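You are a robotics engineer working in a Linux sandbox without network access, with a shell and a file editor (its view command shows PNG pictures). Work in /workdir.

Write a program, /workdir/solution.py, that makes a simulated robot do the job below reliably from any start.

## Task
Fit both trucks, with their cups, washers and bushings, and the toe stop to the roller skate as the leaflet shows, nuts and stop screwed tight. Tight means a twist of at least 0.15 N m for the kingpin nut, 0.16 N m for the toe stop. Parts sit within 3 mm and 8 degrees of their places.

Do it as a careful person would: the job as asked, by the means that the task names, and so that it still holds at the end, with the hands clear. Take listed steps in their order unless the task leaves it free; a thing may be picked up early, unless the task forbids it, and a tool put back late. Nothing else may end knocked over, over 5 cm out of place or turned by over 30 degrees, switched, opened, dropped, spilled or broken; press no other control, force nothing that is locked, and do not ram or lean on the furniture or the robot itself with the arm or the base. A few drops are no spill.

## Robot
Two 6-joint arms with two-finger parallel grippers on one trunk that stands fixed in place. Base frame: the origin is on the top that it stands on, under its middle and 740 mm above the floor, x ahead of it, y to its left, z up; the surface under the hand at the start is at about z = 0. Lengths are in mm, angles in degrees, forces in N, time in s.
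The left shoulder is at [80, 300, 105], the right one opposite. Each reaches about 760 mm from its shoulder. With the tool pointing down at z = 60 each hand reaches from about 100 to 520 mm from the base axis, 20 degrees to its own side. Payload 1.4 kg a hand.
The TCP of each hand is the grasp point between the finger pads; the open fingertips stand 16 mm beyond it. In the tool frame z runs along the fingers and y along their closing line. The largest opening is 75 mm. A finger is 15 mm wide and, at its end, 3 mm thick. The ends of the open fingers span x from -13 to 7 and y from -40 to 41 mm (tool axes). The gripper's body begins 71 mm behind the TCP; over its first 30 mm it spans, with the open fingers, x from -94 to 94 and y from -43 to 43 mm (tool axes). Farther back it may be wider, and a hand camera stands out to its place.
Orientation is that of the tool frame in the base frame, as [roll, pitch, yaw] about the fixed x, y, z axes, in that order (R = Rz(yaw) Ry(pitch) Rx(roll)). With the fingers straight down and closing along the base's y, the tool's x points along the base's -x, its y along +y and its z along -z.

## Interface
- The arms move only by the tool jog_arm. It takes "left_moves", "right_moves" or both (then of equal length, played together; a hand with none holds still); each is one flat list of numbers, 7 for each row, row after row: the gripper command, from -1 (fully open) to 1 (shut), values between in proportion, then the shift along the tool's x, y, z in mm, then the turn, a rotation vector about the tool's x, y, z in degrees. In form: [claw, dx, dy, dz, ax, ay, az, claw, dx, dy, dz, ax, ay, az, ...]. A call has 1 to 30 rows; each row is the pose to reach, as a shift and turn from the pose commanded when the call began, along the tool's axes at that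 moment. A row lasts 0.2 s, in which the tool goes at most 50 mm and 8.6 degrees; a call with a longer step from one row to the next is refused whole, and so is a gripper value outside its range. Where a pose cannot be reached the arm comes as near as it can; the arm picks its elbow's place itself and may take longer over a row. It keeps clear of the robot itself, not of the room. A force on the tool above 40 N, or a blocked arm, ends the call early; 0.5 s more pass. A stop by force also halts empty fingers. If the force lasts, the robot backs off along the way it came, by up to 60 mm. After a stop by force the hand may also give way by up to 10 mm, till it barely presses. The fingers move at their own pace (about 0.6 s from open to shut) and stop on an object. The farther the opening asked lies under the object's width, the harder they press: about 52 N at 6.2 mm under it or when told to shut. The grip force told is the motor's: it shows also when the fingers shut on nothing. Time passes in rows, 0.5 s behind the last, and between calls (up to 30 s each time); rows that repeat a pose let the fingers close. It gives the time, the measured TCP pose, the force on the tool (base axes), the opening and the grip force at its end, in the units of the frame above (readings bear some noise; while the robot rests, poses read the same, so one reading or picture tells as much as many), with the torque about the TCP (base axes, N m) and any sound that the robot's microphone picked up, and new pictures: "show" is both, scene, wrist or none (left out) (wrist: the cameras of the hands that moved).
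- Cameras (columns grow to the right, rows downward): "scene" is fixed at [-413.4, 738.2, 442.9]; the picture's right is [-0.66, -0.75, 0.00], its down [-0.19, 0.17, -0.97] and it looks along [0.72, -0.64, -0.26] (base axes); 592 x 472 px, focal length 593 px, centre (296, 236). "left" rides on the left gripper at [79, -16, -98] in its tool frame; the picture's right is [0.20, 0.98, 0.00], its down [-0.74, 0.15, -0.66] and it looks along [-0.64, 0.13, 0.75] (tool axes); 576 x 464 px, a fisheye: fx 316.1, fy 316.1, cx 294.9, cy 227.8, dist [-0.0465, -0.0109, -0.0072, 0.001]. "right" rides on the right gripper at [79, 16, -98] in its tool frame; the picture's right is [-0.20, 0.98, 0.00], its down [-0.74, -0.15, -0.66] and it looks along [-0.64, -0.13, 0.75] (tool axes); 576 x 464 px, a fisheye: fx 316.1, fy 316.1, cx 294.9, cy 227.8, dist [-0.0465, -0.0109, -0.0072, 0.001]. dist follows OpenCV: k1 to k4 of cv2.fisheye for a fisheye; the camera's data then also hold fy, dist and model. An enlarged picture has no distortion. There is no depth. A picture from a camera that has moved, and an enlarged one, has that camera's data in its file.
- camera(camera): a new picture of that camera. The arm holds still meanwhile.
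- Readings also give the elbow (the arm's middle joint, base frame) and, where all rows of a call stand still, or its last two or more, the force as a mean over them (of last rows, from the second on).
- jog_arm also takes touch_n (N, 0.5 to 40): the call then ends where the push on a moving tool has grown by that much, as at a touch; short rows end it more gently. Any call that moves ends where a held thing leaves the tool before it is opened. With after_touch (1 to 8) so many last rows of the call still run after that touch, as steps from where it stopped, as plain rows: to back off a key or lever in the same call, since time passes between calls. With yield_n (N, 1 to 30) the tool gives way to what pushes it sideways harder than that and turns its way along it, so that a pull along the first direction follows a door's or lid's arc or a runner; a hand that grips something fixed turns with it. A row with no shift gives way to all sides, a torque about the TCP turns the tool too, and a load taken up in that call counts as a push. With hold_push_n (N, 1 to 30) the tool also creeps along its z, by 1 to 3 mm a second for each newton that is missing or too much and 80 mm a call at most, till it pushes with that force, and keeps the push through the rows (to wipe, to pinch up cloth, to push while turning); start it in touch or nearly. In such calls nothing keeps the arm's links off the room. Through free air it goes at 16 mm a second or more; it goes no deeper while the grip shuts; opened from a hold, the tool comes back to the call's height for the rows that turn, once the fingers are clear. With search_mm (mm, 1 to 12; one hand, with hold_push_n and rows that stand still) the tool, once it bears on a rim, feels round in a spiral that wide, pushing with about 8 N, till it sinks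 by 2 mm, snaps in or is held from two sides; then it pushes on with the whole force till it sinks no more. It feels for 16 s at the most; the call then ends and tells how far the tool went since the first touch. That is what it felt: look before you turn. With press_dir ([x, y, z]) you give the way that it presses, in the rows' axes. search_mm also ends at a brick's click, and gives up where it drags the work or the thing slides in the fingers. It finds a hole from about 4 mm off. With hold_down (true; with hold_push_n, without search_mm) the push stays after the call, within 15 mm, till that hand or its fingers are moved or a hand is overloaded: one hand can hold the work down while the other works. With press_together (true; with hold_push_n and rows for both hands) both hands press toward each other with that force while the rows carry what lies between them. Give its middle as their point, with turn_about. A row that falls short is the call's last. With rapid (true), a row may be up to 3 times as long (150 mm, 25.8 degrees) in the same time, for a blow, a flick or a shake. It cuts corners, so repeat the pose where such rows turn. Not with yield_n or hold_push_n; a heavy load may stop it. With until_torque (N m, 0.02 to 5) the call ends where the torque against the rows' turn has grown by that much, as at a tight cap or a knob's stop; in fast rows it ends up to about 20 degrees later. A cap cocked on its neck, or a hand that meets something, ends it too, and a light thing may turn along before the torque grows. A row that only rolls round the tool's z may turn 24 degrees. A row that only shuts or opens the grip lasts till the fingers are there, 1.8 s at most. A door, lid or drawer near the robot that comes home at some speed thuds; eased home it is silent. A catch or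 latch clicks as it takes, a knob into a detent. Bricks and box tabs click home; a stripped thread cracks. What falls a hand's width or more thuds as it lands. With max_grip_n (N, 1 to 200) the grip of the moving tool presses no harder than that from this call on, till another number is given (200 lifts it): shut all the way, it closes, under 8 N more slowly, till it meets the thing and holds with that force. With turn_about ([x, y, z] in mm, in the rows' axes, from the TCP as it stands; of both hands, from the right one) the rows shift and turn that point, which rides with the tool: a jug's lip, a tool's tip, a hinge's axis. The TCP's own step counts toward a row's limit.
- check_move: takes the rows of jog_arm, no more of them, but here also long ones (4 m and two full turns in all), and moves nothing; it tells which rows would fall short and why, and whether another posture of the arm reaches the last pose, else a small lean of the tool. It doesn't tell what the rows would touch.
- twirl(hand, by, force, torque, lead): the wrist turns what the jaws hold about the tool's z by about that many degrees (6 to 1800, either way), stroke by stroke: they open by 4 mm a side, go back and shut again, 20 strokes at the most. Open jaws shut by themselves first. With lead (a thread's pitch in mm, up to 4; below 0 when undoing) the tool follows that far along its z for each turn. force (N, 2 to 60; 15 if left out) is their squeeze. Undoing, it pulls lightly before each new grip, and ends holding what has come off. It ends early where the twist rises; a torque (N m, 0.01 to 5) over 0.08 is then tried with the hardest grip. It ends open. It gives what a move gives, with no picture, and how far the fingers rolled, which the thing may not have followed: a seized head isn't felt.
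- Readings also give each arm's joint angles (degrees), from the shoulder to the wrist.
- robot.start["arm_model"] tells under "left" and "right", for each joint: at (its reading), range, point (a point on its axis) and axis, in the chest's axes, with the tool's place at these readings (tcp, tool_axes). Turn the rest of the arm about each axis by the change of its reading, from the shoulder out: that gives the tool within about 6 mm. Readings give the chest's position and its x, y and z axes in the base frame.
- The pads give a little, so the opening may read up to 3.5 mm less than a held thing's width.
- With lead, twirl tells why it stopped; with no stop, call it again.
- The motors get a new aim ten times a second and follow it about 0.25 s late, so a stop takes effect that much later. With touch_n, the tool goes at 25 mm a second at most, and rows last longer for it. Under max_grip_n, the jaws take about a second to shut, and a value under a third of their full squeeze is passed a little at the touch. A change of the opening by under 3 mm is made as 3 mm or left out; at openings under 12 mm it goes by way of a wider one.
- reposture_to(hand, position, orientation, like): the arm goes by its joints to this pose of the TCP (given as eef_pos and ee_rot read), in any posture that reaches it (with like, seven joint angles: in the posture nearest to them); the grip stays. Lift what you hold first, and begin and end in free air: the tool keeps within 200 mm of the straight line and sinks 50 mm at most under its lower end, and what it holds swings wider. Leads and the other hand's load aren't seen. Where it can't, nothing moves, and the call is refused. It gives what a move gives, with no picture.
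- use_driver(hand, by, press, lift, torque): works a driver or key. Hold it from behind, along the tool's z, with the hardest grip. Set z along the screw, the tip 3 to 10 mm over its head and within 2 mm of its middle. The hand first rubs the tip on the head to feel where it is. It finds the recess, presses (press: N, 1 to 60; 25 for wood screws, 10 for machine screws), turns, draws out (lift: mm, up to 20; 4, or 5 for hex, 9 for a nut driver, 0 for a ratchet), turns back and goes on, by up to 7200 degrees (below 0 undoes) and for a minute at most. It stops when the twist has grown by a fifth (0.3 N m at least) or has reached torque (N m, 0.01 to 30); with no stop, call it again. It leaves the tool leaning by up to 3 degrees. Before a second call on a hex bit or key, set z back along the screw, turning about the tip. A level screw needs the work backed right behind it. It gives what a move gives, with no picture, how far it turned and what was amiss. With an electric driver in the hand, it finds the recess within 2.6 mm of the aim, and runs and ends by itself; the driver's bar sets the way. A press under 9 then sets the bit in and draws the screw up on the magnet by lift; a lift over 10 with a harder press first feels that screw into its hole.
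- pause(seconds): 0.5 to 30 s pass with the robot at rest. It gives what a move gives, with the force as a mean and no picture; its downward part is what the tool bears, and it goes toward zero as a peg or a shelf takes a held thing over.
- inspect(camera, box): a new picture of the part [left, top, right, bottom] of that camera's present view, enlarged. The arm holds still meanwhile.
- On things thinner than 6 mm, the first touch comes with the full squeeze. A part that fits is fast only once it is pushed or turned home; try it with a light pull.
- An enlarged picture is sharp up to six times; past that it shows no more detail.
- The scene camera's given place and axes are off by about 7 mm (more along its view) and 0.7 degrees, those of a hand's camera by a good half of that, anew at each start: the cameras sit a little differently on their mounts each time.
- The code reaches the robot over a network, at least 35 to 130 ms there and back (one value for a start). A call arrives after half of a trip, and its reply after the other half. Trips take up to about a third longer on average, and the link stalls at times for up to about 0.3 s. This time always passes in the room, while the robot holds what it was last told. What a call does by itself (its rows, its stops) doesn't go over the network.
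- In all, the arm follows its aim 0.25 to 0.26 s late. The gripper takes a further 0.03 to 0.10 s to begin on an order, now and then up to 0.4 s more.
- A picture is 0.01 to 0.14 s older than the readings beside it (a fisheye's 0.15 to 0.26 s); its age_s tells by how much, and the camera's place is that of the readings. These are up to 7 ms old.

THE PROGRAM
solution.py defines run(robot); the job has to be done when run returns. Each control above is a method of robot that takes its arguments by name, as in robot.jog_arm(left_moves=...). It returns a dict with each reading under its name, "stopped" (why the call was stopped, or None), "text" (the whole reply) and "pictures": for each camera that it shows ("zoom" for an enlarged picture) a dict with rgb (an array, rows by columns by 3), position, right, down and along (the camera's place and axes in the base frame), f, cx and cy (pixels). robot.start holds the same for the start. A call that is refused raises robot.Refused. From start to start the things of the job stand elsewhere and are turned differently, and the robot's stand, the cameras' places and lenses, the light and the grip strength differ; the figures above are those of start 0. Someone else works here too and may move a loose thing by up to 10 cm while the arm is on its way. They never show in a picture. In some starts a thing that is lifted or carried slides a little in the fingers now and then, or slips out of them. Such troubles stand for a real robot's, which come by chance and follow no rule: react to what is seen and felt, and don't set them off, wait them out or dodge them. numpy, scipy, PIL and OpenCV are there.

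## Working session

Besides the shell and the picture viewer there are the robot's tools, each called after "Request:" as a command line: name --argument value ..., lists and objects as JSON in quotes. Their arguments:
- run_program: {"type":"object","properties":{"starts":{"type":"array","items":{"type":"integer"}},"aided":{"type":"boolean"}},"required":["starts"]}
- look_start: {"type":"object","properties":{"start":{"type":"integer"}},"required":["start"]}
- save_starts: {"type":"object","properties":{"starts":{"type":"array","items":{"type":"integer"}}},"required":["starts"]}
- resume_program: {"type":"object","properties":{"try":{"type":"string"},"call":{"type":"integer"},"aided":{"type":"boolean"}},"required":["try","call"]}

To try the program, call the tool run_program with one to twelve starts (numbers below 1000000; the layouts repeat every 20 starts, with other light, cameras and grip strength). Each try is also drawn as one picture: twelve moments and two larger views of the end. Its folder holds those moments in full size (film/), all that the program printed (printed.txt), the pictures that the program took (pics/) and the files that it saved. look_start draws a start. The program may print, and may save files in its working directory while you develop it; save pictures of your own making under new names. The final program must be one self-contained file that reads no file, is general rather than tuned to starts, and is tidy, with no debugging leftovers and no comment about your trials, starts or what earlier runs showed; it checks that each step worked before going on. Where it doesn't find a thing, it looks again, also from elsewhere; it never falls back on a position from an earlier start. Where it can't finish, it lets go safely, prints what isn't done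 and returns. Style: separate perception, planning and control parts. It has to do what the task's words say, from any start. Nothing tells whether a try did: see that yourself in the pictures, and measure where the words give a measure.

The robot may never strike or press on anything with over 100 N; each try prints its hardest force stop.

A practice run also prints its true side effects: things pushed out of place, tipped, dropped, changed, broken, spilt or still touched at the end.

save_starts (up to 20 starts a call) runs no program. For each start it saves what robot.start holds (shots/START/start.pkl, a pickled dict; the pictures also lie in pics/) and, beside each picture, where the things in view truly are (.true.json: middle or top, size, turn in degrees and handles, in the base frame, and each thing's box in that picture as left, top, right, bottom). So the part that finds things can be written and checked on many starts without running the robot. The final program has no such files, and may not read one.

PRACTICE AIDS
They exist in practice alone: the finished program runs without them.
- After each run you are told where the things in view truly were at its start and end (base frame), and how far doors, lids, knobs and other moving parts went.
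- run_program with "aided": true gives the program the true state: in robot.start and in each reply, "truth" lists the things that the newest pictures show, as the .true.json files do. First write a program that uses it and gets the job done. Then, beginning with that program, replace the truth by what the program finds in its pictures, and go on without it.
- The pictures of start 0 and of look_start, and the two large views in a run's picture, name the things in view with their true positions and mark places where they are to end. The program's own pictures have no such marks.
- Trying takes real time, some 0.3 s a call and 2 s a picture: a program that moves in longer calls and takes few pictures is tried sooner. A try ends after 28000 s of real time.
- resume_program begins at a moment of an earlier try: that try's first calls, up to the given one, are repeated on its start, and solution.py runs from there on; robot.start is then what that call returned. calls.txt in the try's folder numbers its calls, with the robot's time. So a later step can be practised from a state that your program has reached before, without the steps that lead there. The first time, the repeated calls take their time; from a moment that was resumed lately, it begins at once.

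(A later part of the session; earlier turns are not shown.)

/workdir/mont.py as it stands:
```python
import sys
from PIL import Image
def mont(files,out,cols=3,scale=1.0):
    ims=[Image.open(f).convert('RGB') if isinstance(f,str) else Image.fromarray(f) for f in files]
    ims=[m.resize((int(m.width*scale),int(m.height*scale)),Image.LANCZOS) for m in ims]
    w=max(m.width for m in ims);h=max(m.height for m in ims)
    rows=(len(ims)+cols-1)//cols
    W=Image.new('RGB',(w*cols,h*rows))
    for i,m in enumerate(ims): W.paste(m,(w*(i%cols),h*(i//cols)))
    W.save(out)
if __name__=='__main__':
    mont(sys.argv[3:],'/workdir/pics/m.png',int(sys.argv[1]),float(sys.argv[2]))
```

```bash
cd /workdir && sed -n 2080,2448p solution.py
```

```text
        self.planner = Planner(self.world)
        self.rig = Rig(robot, self.world, self.planner)
        self.scout = Scout(self.world, self.planner, self.rig)
        self.hold = Hold()

    def approach(self, hold, opening=None):
        """Brings the hand over a hold, and has a look."""
        arm, T = hold.arm, hold.pose @ hold.grip.pose
        postures = arm.solve(np.array([raised(T, hold.lift, way_out(T)), T]))
        self.rig.make_way(arm, postures)
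        self.rig.travel(arm, postures[0], opening)
        arm.lag = np.zeros(6)
        self.scout.look(arm)

    def pick(self, part, hold):
        arm, rig, grip = hold.arm, self.rig, hold.grip
        part.frame.T, self.hold = hold.pose, hold
        self.approach(hold, hold.opening)
        for high, low, pace in ((hold.lift, 20, 14), (20, 0, 4)):
            self.scout.confirm(arm, part, high == hold.lift)
            part.frame.T = nearest_twin(part.kind, part.frame.T, hold.pose)
            T = part.frame.T @ grip.pose
            if not self.planner.still_free(hold, part, T):
                raise Trouble(f"something is in the way of a {part.kind.name}")
            rig.slide(arm, T, high, low, pace, way_out(T))
            rig.trim(arm, raised(T, low, way_out(T)), 1.0)
        if part.kind is WASHER and apply(grip.pose, TIP_CORNERS)[:, 2].min() > -WASHER.half:
            rig.slide(arm, T, 0, -3, 1.5)
        rig.grip(arm, 0, max_grip_n=SQUEEZE[part.kind])
        self.check_grip(arm)
        part.attach(arm.tool)
        arm.held, part.frame.T[1, 3] = part, inverse(grip.pose)[1, 3]
        rig.slide(arm, T, 0, 20, 7, way_out(T))
        rig.slide(arm, T, 20, hold.lift, 16, way_out(T))
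        self.check_grip(arm)

    def check_grip(self, arm):
        if not -5 < arm.gap - self.hold.grip.width < 2.5:
            raise Trouble(f"the {arm.name} hand doesn't hold the part as it should")

    def let_go(self, arm, opening):
        part, arm.held = arm.held, None
        part.attach(None)
        self.rig.grip(arm, opening)
        return part

    def put_down(self, hold):
        arm, part, T = hold.arm, hold.arm.held, hold.pose @ hold.grip.pose
        self.approach(hold)
        self.check_grip(arm)
        T = raised(T, max(lowest(hold.pose, part.kind.beads) - lowest(T @ part.frame.T, part.kind.beads), 0))
        self.rig.slide(arm, T, hold.lift, 12, 14, way_out(T))
        self.rig.trim(arm, raised(T, 12, way_out(T)), 1.5)
        self.rig.slide(arm, T, 12, -0.5, 3, way_out(T))
        self.let_go(arm, hold.opening).frame.T = hold.pose
        self.rig.slide(arm, T, 0, hold.lift, 10, way_out(T))
        self.scout.look(arm)
        self.scout.confirm(arm, part, True)

    def nudge(self, part):
        """Pushes a part out of a tight spot, if that can be done. It is then to be sought anew."""
        hold, rig, believed = self.planner.nudging(part), self.rig, part.centre
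        if hold:
            self.approach(hold, hold.opening)
            self.scout.confirm(hold.arm, part, True)
            T, ahead = shift(part.centre - believed) @ hold.pose @ hold.grip.pose, hold.pose[:3, 0]
            T = raised(T, min(part.centre[2] - 2.5 - lowest(T, hold.arm.hand()), 0))
            rig.slide(hold.arm, T, hold.lift, 12, 14)
            rig.trim(hold.arm, raised(T, 12))
            rig.slide(hold.arm, T, 12, 0)
            rig.slide(hold.arm, T, 0, NUDGE, 3, ahead)
            rig.slide(hold.arm, raised(T, NUDGE, ahead), 0, hold.lift, 10)
        self.scout.lose(part)

    def fetch(self, seat):
        """Takes up a part in a grip that suits its seat, if need be after laying it down otherwise."""
        kind, world = seat.kind, self.world
        for _ in range(4):
            self.scout.search(lambda: world.missing(kind) <= 0, 6)
            if not self.scout.search(lambda: world.loose(kind), 14):
                self.scout.start_afresh(150)
                raise Trouble(f"no {kind.name} is to be found")
            parts = sorted(world.loose(kind), key=lambda part: norm(part.centre - seat.pose[:3, 3]))
            if parts[0].centre[2] > SKATE_TOP - 20:
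                parts = parts[:1]
            elif kind is TRUCK:
                parts = [max(parts, key=lambda part: part.centre[1] * seat.pose[1, 3])]
            for part in parts:
                part.frame.T = rested(kind, part.frame.T)
            part, hold = self.planner.fetching(parts, seat)
            if not hold:
                self.nudge(part)
                raise Trouble(f"a {kind.name} lay where it can't be gripped")
            self.pick(part, hold)
            if hold.then.grip is None:
                return hold.arm
            self.put_down(hold.then)
        raise Trouble(f"a {kind.name} can't be turned the right way")

    def measure(self, arms, part, seat, sweep_mm, heights=()):
        """Fits a part in the hand or on the skate, also trying these heights; gives the arms that see it."""
        middle = (part.centre + (*seat.pose[:2, 3], SKATE[2, 3] + 12)) / 2
        views = {arm: self.rig.close_up(arm, middle, 70 if part.kind is TRUCK else 48) for arm in arms}
        if part.frame.parent:
            R = block_diag(*[part.frame.T[:3, :3]] * 2)
            part.frame.expect(part.frame.T, R.T @ np.diag(np.square([3, 6, 3, 2, 1, 2])) @ R)
        else:
            part.doubt(3, 2, 1, 2.5)
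        before = part.frame.T
        guesses = [before] + [nearest_twin(part.kind, seat.at(height), before) for height in heights]
        for sweep, enough in ((sweep_mm, 0.28), (14, 0.2 if part.frame.parent else 0.25)):
            supports = self.world.find_at_skate(part, views, sweep, guesses)
            seeing = [arm for arm, support in supports.items() if support > enough]
            if seeing or not supports:
                break
            part.frame.T, guesses = before, [before]
            for arm in arms:
                arm.refresh()
        return seeing

    def watch(self, arm, part, seat, postures, heights=()):
        """Brings the other hand's camera, clear of this arm's postures, to where it sees a part at a seat.

        Gives both arms if that worked.
        """
        other = self.world.other(arm)
        spots = seat.at(seat.entry + 6)[:3, 3] + [7 * heading(a) + EZ * z for a in range(0, 360, 60) for z in (-18, -2)]
        scene = [entry for entry in self.world.scene() if other.tool not in entry[1].chain()]
        for _ in range(4):
            q = self.planner.watching(other, postures, scene, spots, spots.mean(0) - arm.camera.world[:3, 3])
            with contextlib.suppress(Trouble):
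                if q is not None:
                    self.rig.travel(other, q, WIDE_OPEN)
                    if other in self.measure([arm, other], part, seat, 6, heights):
                        return [arm, other]
            if arm.held:
                self.check_grip(arm)
        return []

    @staticmethod
    def seated_tool(part, seat, near):
        """The tool's pose, as near to a given one as may be, at which the part that it holds is in its seat."""
        return nearest_twin(part.kind, seat.pose, near @ part.frame.T) @ inverse(part.frame.T)

    @staticmethod
    def offset(part, seat):
        """How far a part is beside its seat, and how far over it."""
        return norm((part.centre - seat.pose[:3, 3])[:2]), part.centre[2] - seat.pose[2, 3]

    def enter(self, arms, seat, T):
        """Lines the held part up by sight and lowers it onto its pin or into its hole.

        Gives the tool's pose for the seated part, and how far over that the tool has stopped.
        """
        arm, part, rig = arms[0], arms[0].held, self.rig
        inside, depth = (2, 0.8) if part.kind is CUP else (max(seat.release, seat.entry - 7), 2.5)
        for _ in range(3):
            for look in range(5):
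                T = self.seated_tool(part, seat, T)
                if not self.planner.fits_at(arm, seat, T):
                    raise Trouble(f"the {seat.name} has slipped in the hand")
                rig.settle(arm, raised(T, seat.entry + 3))
                self.check_grip(arm)
                if not self.measure(arms, part, seat, 0):
                    raise Trouble(f"the {seat.name} isn't to be seen in the hand")
                if self.offset(part, seat)[0] < 0.6 + 0.05 * look and part.axis[2] > 0.998:
                    break
            T = self.seated_tool(part, seat, T)
            rig.slide(arm, T, seat.entry + 3, inside, 2)
            self.check_grip(arm)
            self.measure(arms, part, seat, 7)
            beside, over = self.offset(part, seat)
            if beside < 2.5 and over < seat.entry - depth:
                return T, inside
            rig.slide(arm, T, inside, seat.entry + 10)
            self.measure(arms, part, seat, 6)
        raise Trouble(f"the {seat.name} doesn't go on")

    def aim_pivot(self, arms, seat, T, height):
        """Lowers a truck on its pin till its pivot is just over the cup, and lines these two up."""
        arm, part, over_cup = arms[0], arms[0].held, 16
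        self.rig.slide(arm, T, height, over_cup, 3)
        for _ in range(3):
            self.measure(arms, part, seat, 0)
            T = self.seated_tool(part, seat, T)
            if norm((apply(part.frame.world, PIVOT) - apply(seat.pose, PIVOT))[:2]) < 1:
                break
            self.rig.trim(arm, raised(T, over_cup), 0.3)
        return T, over_cup

    def twist_in(self, arm, seat, T):
        """Turns a cup to and fro in the mouth of its socket, pushing ever harder, till it has sunk."""
        mouth, level, angles = seat.entry - 2, arm.tool.T[2, 3], np.linspace(0, CUP_TWIST, 16)
        self.rig.make_way(arm, self.arc(arm, seat, T, angles[::5]))
        part_turns = np.tile(np.r_[angles, angles[::-1]], 2).reshape(8, -1)
        for push, part_turn in zip((6, 6, 10, 10, 16, 16, 24, 24), part_turns):
            postures = self.arc(arm, seat, raised(T, mouth - 2), part_turn)
            self.rig.follow(arm, [q + overshoot(arm.side, q, -push * EZ) for q in postures])
            self.rig.follow(arm, [arm.q + overshoot(arm.side, arm.q, -EZ)])
            if arm.tool.T[2, 3] < min(level - 4.2, T[2, 3] + 2) or arm.tool.T[2, 3] < T[2, 3] + 0.7:
                break
        return turn(-EZ * part_turn[-1], seat.pose[:3, 3]) @ T

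    def place(self, arm, seat):
        part, rig, width = arm.held, self.rig, self.hold.grip.width
        plan = self.planner.placing(arm, inverse(part.frame.T), width, seat, 3) or self.hold.then
        T = plan.pose @ inverse(part.frame.T)
        rig.travel(arm, arm.solve(raised(T, seat.entry + 15)))
        arm.lag = np.zeros(6)
        rig.settle(arm, raised(T, seat.entry + 12), 10)
        postures = arm.solve(raised(T, np.array([[seat.release], [seat.entry + 15]])))
        arms = self.watch(arm, part, seat, postures) or self.measure([arm], part, seat, 6) or [arm]
        T, height = self.enter(arms, seat, T)
        if part.kind is TRUCK:
            T, height = self.aim_pivot(arms, seat, T, height)
        if part.kind is CUP:
            T, arms = self.twist_in(arm, seat, T), [arm]
        elif height > seat.release:
            rig.slide(arm, T, height, seat.release, 3)
        if seat.threaded:
            angle = max(self.planner.swing(arm, seat, T, width + 7)[0][len(BEARINGS) // 2], 0)
            postures = self.arc(arm, seat, raised(T, seat.release + 1), np.arange(0, angle + 1, 6))
            rig.make_way(arm, postures[::3])
            rig.follow(arm, postures)
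            T, arms = turn(-EZ * angle, seat.pose[:3, 3]) @ T, [arm]
        self.let_go(arm, width + 7)
        part.frame.T = nearest_twin(part.kind, seat.at((seat.release + 3) * seat.threaded), part.frame.T)
        rig.slide(arm, T, seat.release, seat.entry + 15, 8)
        self.check_seat(arms, part, seat)

    def check_seat(self, arms, part, seat):
        """Marks a part that was let go as seated, if it is seen there."""
        heights = np.arange(5, seat.entry + 1, 6)
        seen = self.measure(arms, part, seat, 3, heights) or self.watch(arms[0], part, seat, arms[0].q, heights)
        beside, over = self.offset(part, seat)
        if not seen or over < -4:
            self.scout.lose(part)
            raise Trouble(f"the {seat.name} isn't in its place")
        if beside > 3 or over > (2.8 if part.kind in (CUP, TRUCK) else seat.entry - 2):
            raise Trouble(f"the {seat.name} doesn't sit right")
        part.seat = seat

    @staticmethod
    def arc(arm, seat, T, angles):
        """Postures that take the tool clockwise round a seat."""
        return list(arm.solve(np.array([turn(-EZ * angle, seat.pose[:3, 3]) @ T for angle in angles])))

    @staticmethod
    def turned(arm, T):
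        """How far the tool has gone clockwise from a pose."""
        return -rotvec(arm.tool.T[:3, :3] @ T[:3, :3].T)[2]

    def stroke(self, arm, seat, T, angle, limit=None):
        """Opens, goes back to the pose T, grips and turns: at once, or step by step till the twist passes a limit.

        Gives the twist at its end.
        """
        eased = 0.5 - 0.5 * np.cos(np.linspace(0.5, np.pi - 0.5, 8)) / np.cos(0.5)
        back = self.turned(arm, T) * eased[::-1]
        ahead = np.zeros(3) if limit else angle * eased
        stop = self.rig.play(arm, self.arc(arm, seat, T, np.r_[back, ahead]),
                             [2 * seat.kind.radius + 13] * len(back) + [0] * len(ahead),
                             rapid=True, max_grip_n=SQUEEZE[seat.kind])
        for reached in np.arange(12, angle + 1, 12):
            if limit and not stop and (reached == 12 or arm.torque[2] < limit):
                stop = self.rig.play(arm, self.arc(arm, seat, T, [reached - 6, reached]))
        if stop or abs(arm.gap + 1 - 2 * seat.kind.radius) > 4:
            raise Trouble(f"the {seat.name} couldn't be turned: {stop or 'the fingers missed it'}")
        return arm.torque[2]

    def tighten(self, part):
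        """Screws a part down in quick strokes, then in slow ones until two in a row meet the twist asked for."""
        seat, rig = part.seat, self.rig
        angle, arm, T = self.planner.screwing(seat)
        if angle < 30:
            raise Trouble(f"there is no room to turn the {seat.name}")
        height, advance = self.offset(part, seat)[1], PITCH * angle / 360
        postures = np.array(self.arc(arm, seat, raised(T, height), np.linspace(0, angle, 7)))
        rig.make_way(arm, postures)
        halfway = turn(-EZ * angle / 2, seat.pose[:3, 3]) @ T
        rig.travel(arm, arm.solve(raised(halfway, height + 25)), 2 * seat.kind.radius + 13)
        arm.lag, arms, drags, met, former = np.zeros(6), [arm], [0.07], [], np.inf
        self.measure(arms, part, seat, 3)
        rig.slide(arm, halfway, height + 25, height, 8)
        while True:
            if not self.measure(arms, part, seat, 2):
                arms = self.watch(arm, part, seat, postures) or [arm]
            height = max(self.offset(part, seat)[1], -0.5)
            if met[-2:] == [True, True]:
                break
            if height > former - 0.5 or len(met) > 14:
                raise Trouble(f"the {seat.name} doesn't get tight")
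            count = 0 if any(met) else min(int((height - 0.6) / advance), 8)
            former = height if count > 5 else np.inf
            for _ in range(count):
                height -= advance
                drags.append(self.stroke(arm, seat, raised(T, height), angle))
            if count < 4:
                drag = np.median(drags)
                twist = self.stroke(arm, seat, raised(T, height), angle, drag + TIGHT) - drag
                met.append(twist > TIGHT - 0.005)
            part.frame.T = nearest_twin(part.kind, seat.at(height), part.frame.T)
        rig.grip(arm, 2 * seat.kind.radius + 13, 1)
        rig.follow(arm, self.arc(arm, seat, raised(T, height), np.linspace(self.turned(arm, T), angle / 2, 6)))
        rig.slide(arm, halfway, height, 30, 8)
        if height > 2.5:
            raise Trouble(f"the {seat.name} jams before it is down")
        print(f"The {seat.name} is down and holds a twist of {twist:.2f} N m.")

    def recover(self, seat=None):
        """Lifts the hands clear and puts down what they still hold. What has slipped out may lie in its seat."""
        for arm in self.world.arms:
            part, over_seat = arm.held, False
            if part and (arm.gap < min(self.hold.grip.width - 5, 2) or arm.tool.T[2, 3] < 55):
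                over_seat = seat and self.offset(part, seat)[0] < 20
                self.let_go(arm, self.hold.opening)
                if over_seat:
                    part.frame.T = nearest_twin(part.kind, seat.pose, part.frame.T)
                else:
                    self.scout.lose(part)
            elif not part and arm.opening == 0:
                self.rig.grip(arm, arm.gap + 10)
            with contextlib.suppress(Trouble):
                self.rig.rise(arm)
            if over_seat:
                self.check_seat([arm], part, seat)
        for arm in self.world.arms:
            if arm.held:
                rests = self.planner.rests(arm.held)[:60]
                leaves = (self.planner.leaving(arm, arm.held, self.hold.grip, T) for T in rests)
                self.put_down(min(filter(None, leaves), default=self.hold))

    def fit(self, seat):
        """Does one step of the leaflet, with fresh attempts after troubles."""
        self.planner.failed = []
        for attempt in range(20):
            try:
                if attempt:
                    self.recover(seat)
                if not any(part.seat is seat for part in self.world.parts):
                    self.place(self.fetch(seat), seat)
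                if seat.threaded:
                    self.tighten(next(part for part in self.world.parts if part.seat is seat))
                return
            except MISHAPS as trouble:
                print(f"Fitting the {seat.name}: {trouble}.")
                self.planner.failed += filter(None, [self.hold])
        raise Trouble(f"the {seat.name} couldn't be fitted")

    def withdraw(self):
        with contextlib.suppress(*MISHAPS):
            self.recover()
        for arm in 2 * self.world.arms:
            with contextlib.suppress(Trouble):
                self.rig.make_way(arm, arm.q)


def run(robot):
    fitter, steps = Fitter(robot), seats()
    try:
        fitter.scout.find_board(robot.start)
        fitter.scout.search(lambda: fitter.world.missing(*KIT) <= 0, 14)
        while steps:
            fitter.fit(steps[0])
            steps.pop(0)
    except MISHAPS as trouble:
        print(f"Stopping, as {trouble}.")
    fitter.withdraw()
    print("Not done: " + ", ".join(seat.name for seat in steps) + "." if steps else "All parts are fitted and tight.")
```

```bash
cd /workdir && for s in 207 209 224; do f=$(ls runs/026_start$s/pics | grep png | sort -n | tail -44 | awk 'NR%2==0' | head -20 | sed "s#^#runs/026_start$s/pics/#"); python3 -c "
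from PIL import Image; import sys
print(Image.open(sys.argv[1]).size)" $f; python3 mont.py 5 0.5 $f; cp pics/m.png pics/end_$s.png; done
```

```text
(576, 464)
(576, 576)
(576, 576)
```

View /workdir/pics/end_207.png

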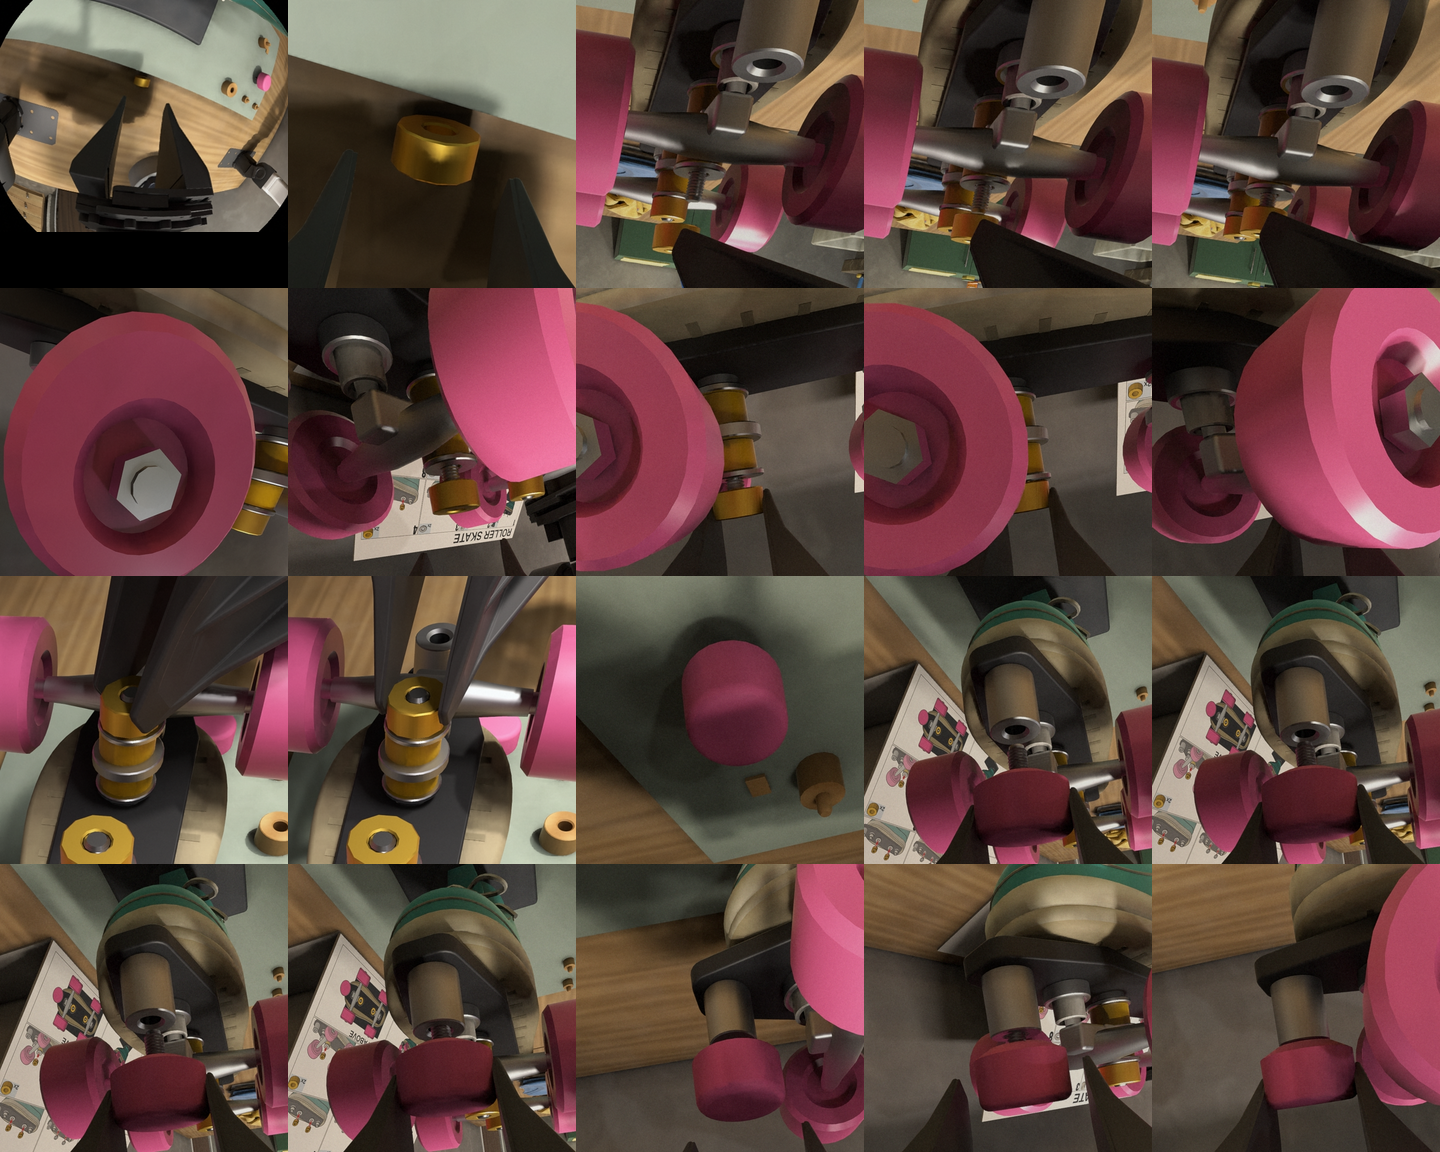

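View /workdir/pics/end_209.png

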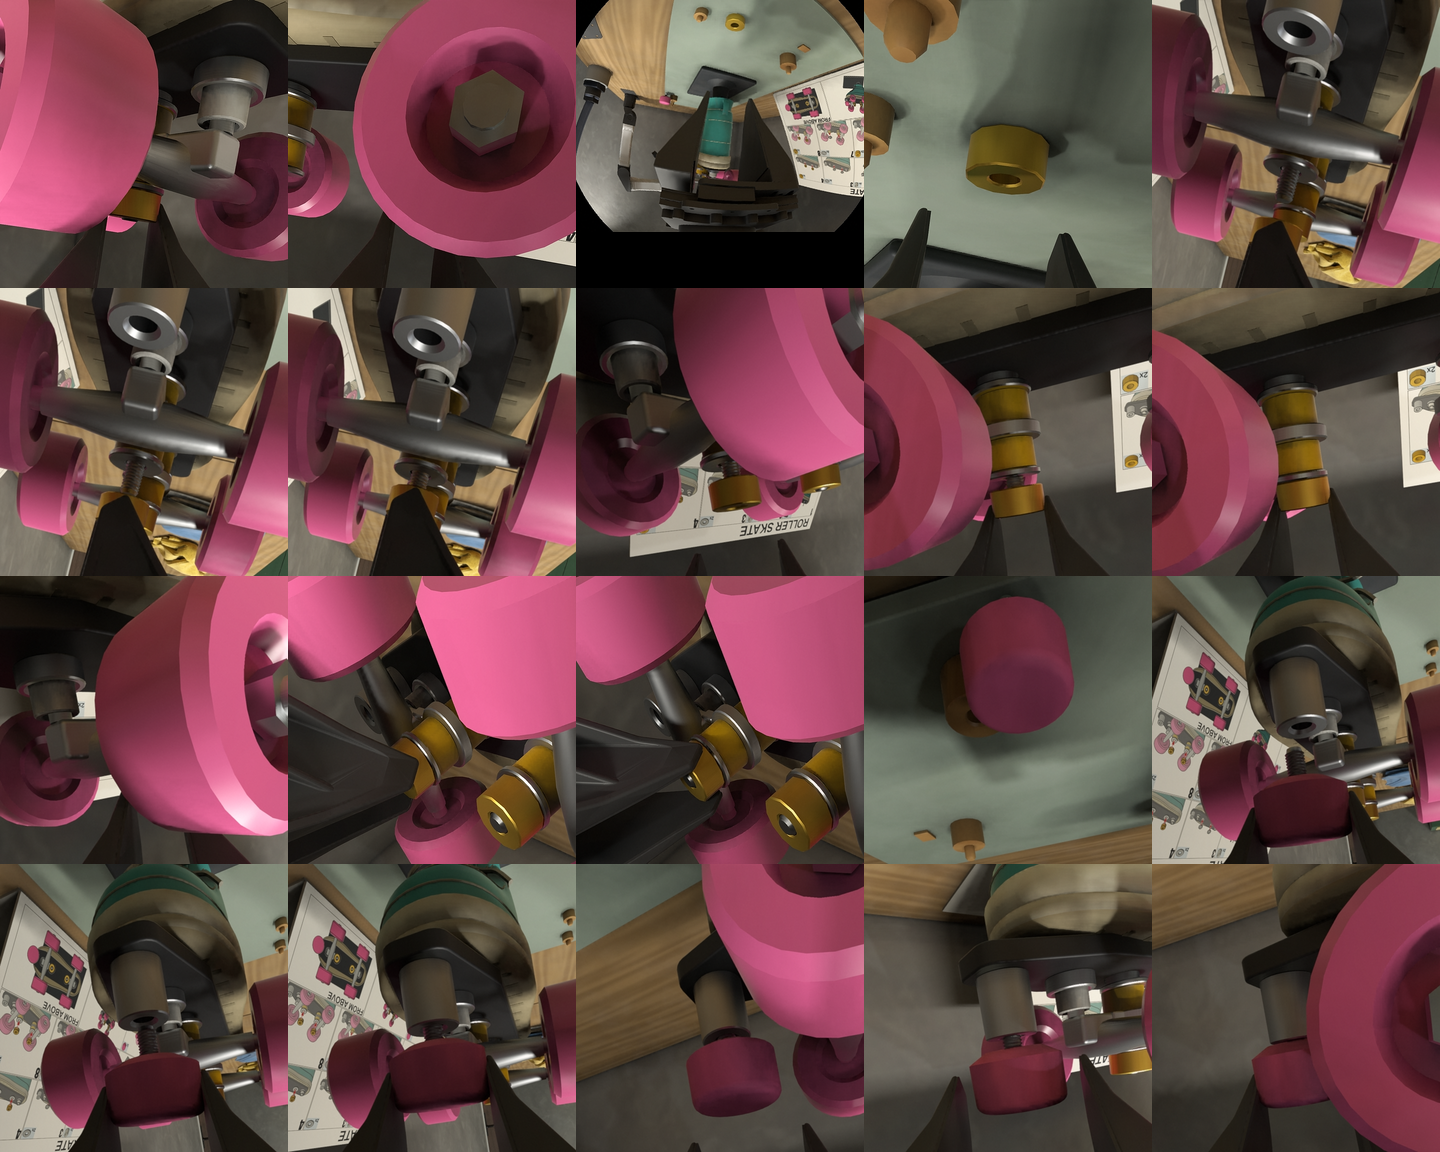

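View /workdir/pics/end_224.png

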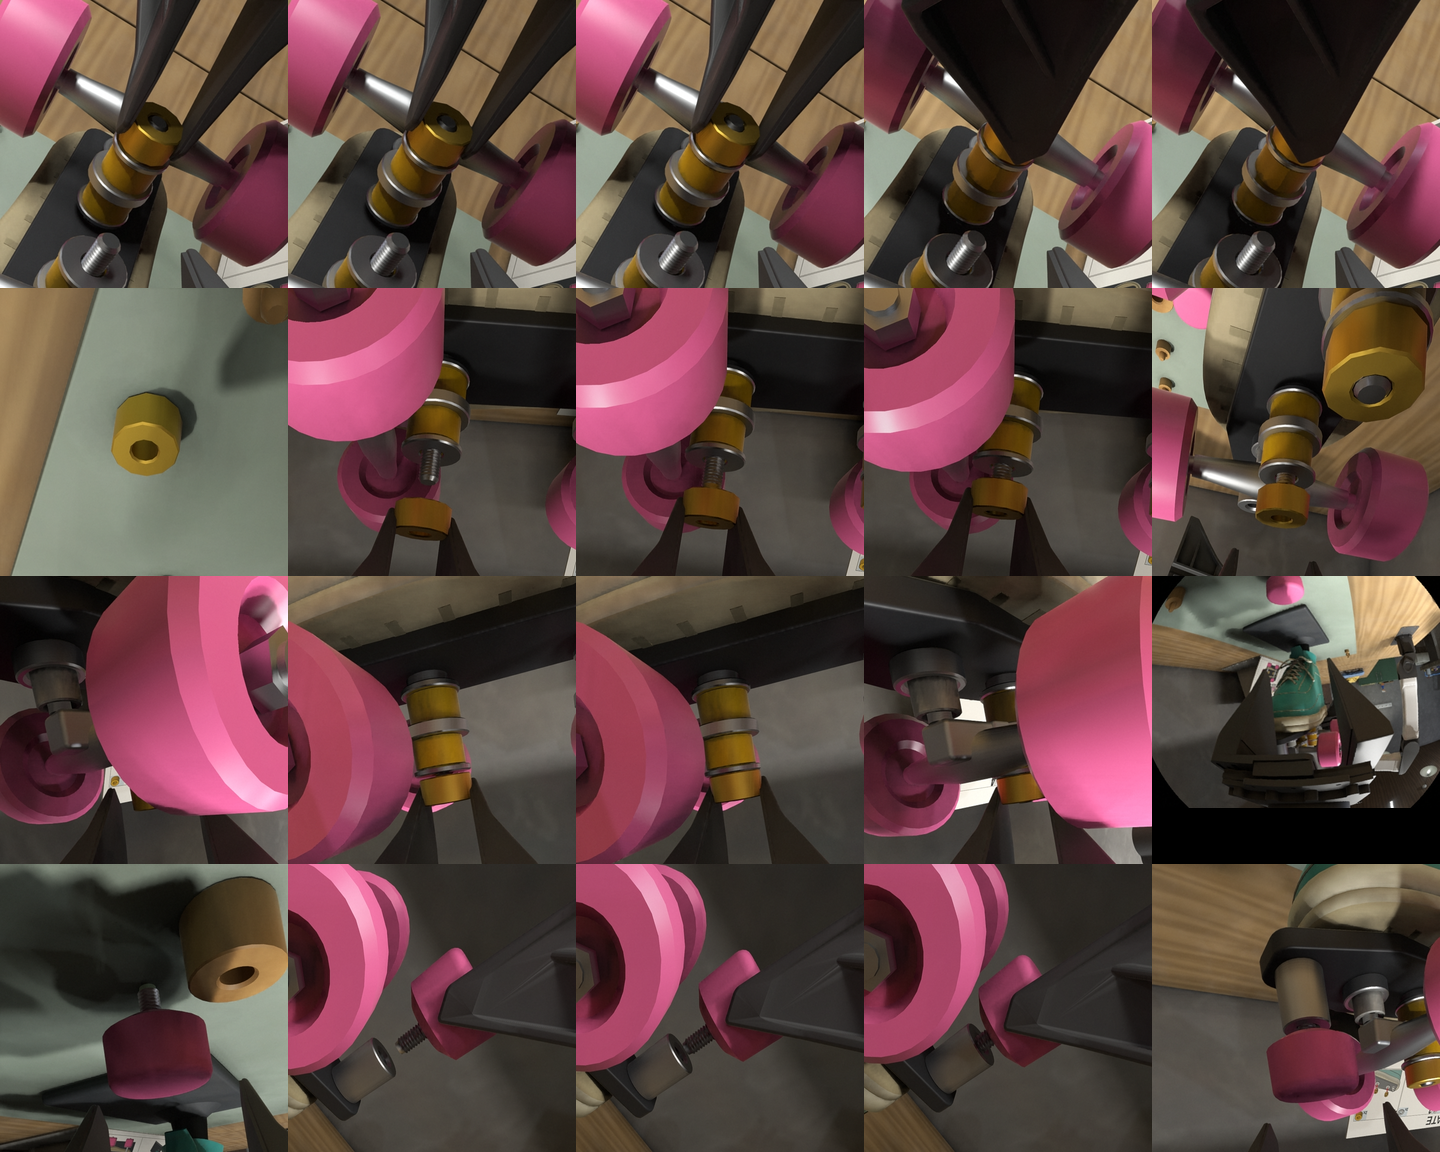

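```bash
cd /workdir && ls runs | sed 's/.*_start//' | sort -n | uniq | tr '\n' ' '; echo; grep -nE "open\(|pickle|truth|import os|import sys|imwrite|\.save\(|TODO|debug" solution.py; grep -nE "^\s*#" solution.py | grep -v "=====" 
```

```text
0 2 3 5 7 8 9 10 11 13 14 15 17 18 19 20 21 22 23 24 25 26 27 30 32 33 36 37 38 40 41 43 44 47 48 51 53 55 57 60 61 68 69 74 75 77 78 79 82 83 84 85 86 90 92 96 99 102 103 104 105 106 110 111 112 113 116 200 201 207 208 209 214 215 217 218 219 222 224 
18:# Geometry
262:# The shapes of the job. The world frame is the board's: the table top under its middle.
390:# The robot: kinematics, outer shape, and the error of its readings
474:# Each section of a finger is its z, the x of its back and of its front, and its thickness.
665:# Perception
1321:# Planning
1775:# Control
1782:# A fit to a picture that shows too little can fail in its arithmetic. That counts as trouble, too.
```

Request:
run_program --starts '[303,305,306,310,311,312,313,316,334,335,338,340]'

```text
start 303: the program ran to its end; ended at 1360 s after 840 calls; force stops 0; side effects: none; picture: runs/027_start303/film.png
truly, at the start (base frame, mm): pivot cup middle [283.0, -53.0, 20.0], turned 12.0 degrees; cushion washer middle [273.0, 213.0, 23.0], turned -90.0 degrees; yellow bushing middle [275.0, 110.0, 18.0], turned 107.0 degrees; skate truck middle [376.0, 365.0, 14.0], turned -70.0 degrees; yellow bushing middle [216.0, 23.0, 10.0], turned -100.0 degrees; cushion washer middle [273.0, 268.0, 23.0], turned -90.0 degrees; pivot cup middle [250.0, -18.0, 20.0], turned -122.0 degrees; cushion washer middle [273.0, -277.0, 23.0], turned -90.0 degrees; yellow bushing middle [336.0, -189.0, 18.0], turned -132.0 degrees; skate truck middle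 [489.0, -280.0, 22.0], turned 30.0 degrees; yellow bushing middle [436.0, -349.0, 18.0], turned -179.0 degrees; cushion washer middle [273.0, -332.0, 23.0], turned -90.0 degrees; kingpin nut middle [229.0, -125.0, 11.0], turned -113.0 degrees; kingpin nut middle [324.0, 105.0, 18.0], turned 150.0 degrees; toe stop middle [380.0, -297.0, 31.0], turned 76.0 degrees; left wheel of the rear truck middle [326.0, 341.0, 27.0], turned to -117.2 degrees (shut 0.0, open 360.0)
truly, at the end (base frame, mm): cushion washer middle [368.0, 6.0, 240.0], turned -63.0 degrees; yellow bushing middle [368.0, 7.0, 232.0], turned 50.0 degrees; skate truck middle [368.0, 20.0, 223.0], turned 90.0 degrees; yellow bushing middle [368.0, -61.0, 232.0], turned 130.0 degrees; cushion washer middle [367.0, -61.0, 240.0], turned 150.0 degrees; pivot cup middle [368.0, 43.0, 211.0], turned -93.0 degrees; skate truck middle [367.0, -74.0, 223.0], turned -92.0 degrees; yellow bushing middle [368.0, -61.0, 215.0], turned -89.0 degrees; cushion washer middle [367.0, -61.0, 208.0], turned -102.0 degrees; kingpin nut middle [368.0, -61.0, 246.0], turned 122.0 degrees; kingpin nut middle [368.0, 7.0, 246.0], turned -137.0 degrees; toe stop middle [368.0, -133.0, 232.0], turned 108.0 degrees; left wheel of the front truck middle [312.0, -83.0, 233.0], turned to -27.8 degrees (shut 0.0, open 360.0); right wheel of the front truck middle [422.0, -86.0, 233.0], turned to 0.5 degrees (shut 0.0, open 360.0); skate leaflet middle [624.0, 254.0, 133.0], turned -90.0 degrees; right wheel of the rear truck middle [313.0, 31.0, 233.0], turned to -45.8 degrees (shut 0.0, open 360.0)
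truly, parts that move: left wheel of the rear truck turns from 0 (shut) to 360 (open) degrees: -117.2 at the start, -120.1 to -115.5 on the way, -120.1 at the end; right wheel of the front truck turns from 0 (shut) to 360 (open) degrees: 2.3 at the start, 0.5 to 5.7 on the way, 0.5 at the end; right wheel of the rear truck turns from 0 (shut) to 360 (open) degrees: -34 at the start, -46.2 to -32.3 on the way, -45.8 at the end; left wheel of the front truck turns from 0 (shut) to 360 (open) degrees: 3.7 at the start, -27.9 to 6 on the way, -27.8 at the end
Fitting the rear lower bushing: a bushing was moved.
The rear nut is down and holds a twist of 0.40 N m.
The front nut is down and holds a twist of 0.24 N m.
The toe stop is down and holds a twist of 0.49 N m.
All parts are fitted and tight.

start 305: the program ran to its end; ended at 1378 s after 813 calls; force stops 0; side effects: none; picture: runs/027_start305/film.png
truly, at the start (base frame, mm): pivot cup middle [266.0, 78.0, 20.0], turned -90.0 degrees; cushion washer middle [273.0, 263.0, 23.0], turned -90.0 degrees; yellow bushing middle [334.0, 298.0, 18.0], turned -128.0 degrees; skate truck middle [409.0, 305.0, 26.0], turned 60.0 degrees; yellow bushing middle [294.0, 375.0, 6.0], turned 139.0 degrees; cushion washer middle [273.0, 318.0, 23.0], turned -90.0 degrees; pivot cup middle [254.0, 195.0, 20.0], turned -130.0 degrees; cushion washer middle [273.0, -227.0, 23.0], turned -90.0 degrees; yellow bushing middle [240.0, -94.0, 18.0], turned -68.0 degrees; skate truck middle [422.0, -315.0, 22.0], turned -33.0 degrees; yellow bushing middle [313.0, -224.0, 18.0], turned -103.0 degrees; cushion washer middle [273.0, -282.0, 23.0], turned -90.0 degrees; kingpin nut middle [305.0, 159.0,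 18.0], turned -52.0 degrees; kingpin nut middle [321.0, 209.0, 18.0], turned -153.0 degrees; toe stop middle [252.0, 2.0, 31.0], turned 65.0 degrees; right wheel of the rear truck middle [364.0, 337.0, 39.0], turned to -7.5 degrees (shut 0.0, open 360.0)
truly, at the end (base frame, mm): pivot cup middle [367.0, -47.0, 211.0], turned -78.0 degrees; skate truck middle [368.0, 70.0, 223.0], turned 88.0 degrees; yellow bushing middle [368.0, 57.0, 232.0], turned 115.0 degrees; pivot cup middle [368.0, 92.0, 211.0], turned 131.0 degrees; cushion washer middle [367.0, -11.0, 240.0], turned -132.0 degrees; yellow bushing middle [367.0, -11.0, 215.0], turned -24.0 degrees; skate truck middle [367.0, -24.0, 223.0], turned -90.0 degrees; yellow bushing middle [367.0, -11.0, 232.0], turned -13.0 degrees; kingpin nut middle [368.0, 57.0, 246.0], turned -14.0 degrees; kingpin nut middle [367.0, -11.0, 246.0], turned -84.0 degrees; toe stop middle [367.0, -83.0, 232.0], turned 139.0 degrees; right wheel of the rear truck middle [313.0, 83.0, 233.0], turned to -6.3 degrees (shut 0.0, open 360.0); left wheel of the rear truck middle [423.0, 78.0, 233.0], turned to -33.7 degrees (shut 0.0, open 360.0); skate leaflet middle [621.0, 319.0, 133.0], turned -92.0 degrees; left wheel of the front truck middle [312.0, -34.0, 233.0], turned to 6.5 degrees (shut 0.0, open 360.0); roller skate middle [367.0, 15.0, 132.0], turned -90.0 degrees
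truly, parts that move: right wheel of the rear truck turns from 0 (shut) to 360 (open) degrees: -7.5 at the start, -7.5 to -6.3 on the way, -6.3 at the end; right wheel of the front truck turns from 0 (shut) to 360 (open) degrees: 2.6 at the start, -14.9 to 5.6 on the way, -13.8 at the end; left wheel of the front truck turns from 0 (shut) to 360 (open) degrees: 3.9 at the start, 3.9 to 6.6 on the way, 6.5 at the end; left wheel of the rear truck turns from 0 (shut) to 360 (open) degrees: -7.5 at the start, -34 to -7.2 on the way, -33.7 at the end
Fitting the rear cup: the left arm was stopped: stopped in row 3 (left hand): the held thing left the tool; the commanded pose is now the measured one.
Fitting the rear nut: the left arm was stopped: stopped in row 5 (left hand): the held thing left the tool; the commanded pose is now the measured one.
The rear nut is down and holds a twist of 0.27 N m.
Fitting the front nut: the front nut couldn't be turned: the fingers missed it.
Fitting the front nut: the front nut couldn't be turned: the fingers missed it.
Fitting the front nut: the front nut couldn't be turned: stopped in row 2 (right hand): the held thing left the tool; the commanded pose is now the measured one.
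The front nut is down and holds a twist of 0.30 N m.
The toe stop is down and holds a twist of 0.62 N m.
All parts are fitted and tight.

start 306: the program ran to its end; ended at 1189 s after 726 calls; force stops 0; side effects: none; picture: runs/027_start306/film.png
truly, at the start (base frame, mm): pivot cup middle [228.0, -201.0, 8.0], turned -165.0 degrees; cushion washer middle [273.0, 213.0, 23.0], turned -90.0 degrees; yellow bushing middle [272.0, 50.0, 18.0], turned 140.0 degrees; skate truck middle [432.0, 255.0, 26.0], turned 65.0 degrees; yellow bushing middle [337.0, 144.0, 18.0], turned -64.0 degrees; cushion washer middle [273.0, 268.0, 23.0], turned -90.0 degrees; pivot cup middle [250.0, -106.0, 20.0], turned -166.0 degrees; cushion washer middle [273.0, -277.0, 23.0], turned -90.0 degrees; yellow bushing middle [273.0, -182.0, 18.0], turned -74.0 degrees; skate truck middle [413.0, -277.0, 32.0], turned -90.0 degrees; yellow bushing middle [487.0, -340.0, 18.0], turned -172.0 degrees; cushion washer middle [273.0, -332.0, 23.0], turned -90.0 degrees; kingpin nut middle [242.0, 126.0, 18.0], turned 87.0 degrees; kingpin nut middle [239.0, -48.0, 18.0], turned 131.0 degrees; toe stop middle [325.0, -206.0, 31.0], turned 48.0 degrees; right wheel of the rear truck middle [385.0, 284.0, 39.0], turned to -0.7 degrees (shut 0.0, open 360.0)
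truly, at the end (base frame, mm): pivot cup middle [367.0, -97.0, 211.0], turned 89.0 degrees; cushion washer middle [368.0, 7.0, 208.0], turned -40.0 degrees; yellow bushing middle [367.0, 7.0, 215.0], turned 96.0 degrees; skate truck middle [368.0, 20.0, 223.0], turned 88.0 degrees; yellow bushing middle [368.0, 7.0, 232.0], turned -73.0 degrees; cushion washer middle [368.0, -60.0, 240.0], turned -73.0 degrees; pivot cup middle [368.0, 43.0, 211.0], turned -149.0 degrees; cushion washer middle [368.0, -60.0, 208.0], turned -122.0 degrees; yellow bushing middle [367.0, -61.0, 232.0], turned -115.0 degrees; skate truck middle [368.0, -74.0, 223.0], turned -93.0 degrees; yellow bushing middle [367.0, -60.0, 215.0], turned 155.0 degrees; cushion washer middle [368.0, 8.0, 240.0], turned -113.0 degrees; kingpin nut middle [368.0, 7.0, 246.0], turned 40.0 degrees; kingpin nut middle [367.0, -61.0, 246.0], turned -172.0 degrees; toe stop middle [367.0, -133.0, 232.0], turned 49.0 degrees; left wheel of the front truck middle [312.0, -82.0, 233.0], turned to -1.3 degrees (shut 0.0, open 360.0)
truly, parts that move: right wheel of the rear truck turns from 0 (shut) to 360 (open) degrees: -0.7 at the start, -0.7 to 4.6 on the way, 1.2 at the end; left wheel of the front truck turns from 0 (shut) to 360 (open) degrees: -0 at the start, -1.3 to 0.1 on the way, -1.3 at the end; left wheel of the rear truck turns from 0 (shut) to 360 (open) degrees: -0.8 at the start, -15.5 to -0.8 on the way, -15.4 at the end; right wheel of the front truck turns from 0 (shut) to 360 (open) degrees: -0 at the start, -1.3 to 0.1 on the way, -1.3 at the end
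Fitting the front cup: a cup was moved.
The rear nut is down and holds a twist of 0.25 N m.
The front nut is down and holds a twist of 0.25 N m.
The toe stop is down and holds a twist of 0.50 N m.
All parts are fitted and tight.

start 310: the program ran to its end; ended at 2674 s after 1695 calls; force stops 0; side effects: none; picture: runs/027_start310/film.png
truly, at the start (base frame, mm): pivot cup middle [267.0, -102.0, 20.0], turned -13.0 degrees; cushion washer middle [273.0, 163.0, 23.0], turned -90.0 degrees; yellow bushing middle [333.0, 94.0, 18.0], turned -118.0 degrees; skate truck middle [498.0, 171.0, 25.0], turned -174.0 degrees; yellow bushing middle [321.0, 218.0, 18.0], turned -90.0 degrees; cushion washer middle [273.0, 218.0, 23.0], turned -90.0 degrees; pivot cup middle [266.0, -21.0, 20.0], turned 0.0 degrees; cushion washer middle [273.0, -327.0, 23.0], turned -90.0 degrees; yellow bushing middle [389.0, -305.0, 18.0], turned 51.0 degrees; skate truck middle [458.0, -384.0, 22.0], turned -20.0 degrees; yellow bushing middle [388.0, -410.0, 18.0], turned 17.0 degrees; cushion washer middle [273.0, -382.0, 23.0], turned -90.0 degrees; kingpin nut middle [321.0, 155.0, 18.0], turned 178.0 degrees; kingpin nut middle [225.0, 50.0, 10.0], turned -88.0 degrees; toe stop middle [325.0, -271.0, 31.0], turned -114.0 degrees; right wheel of the front truck middle [482.0, -336.0, 40.0], turned to -19.9 degrees (shut 0.0, open 360.0)
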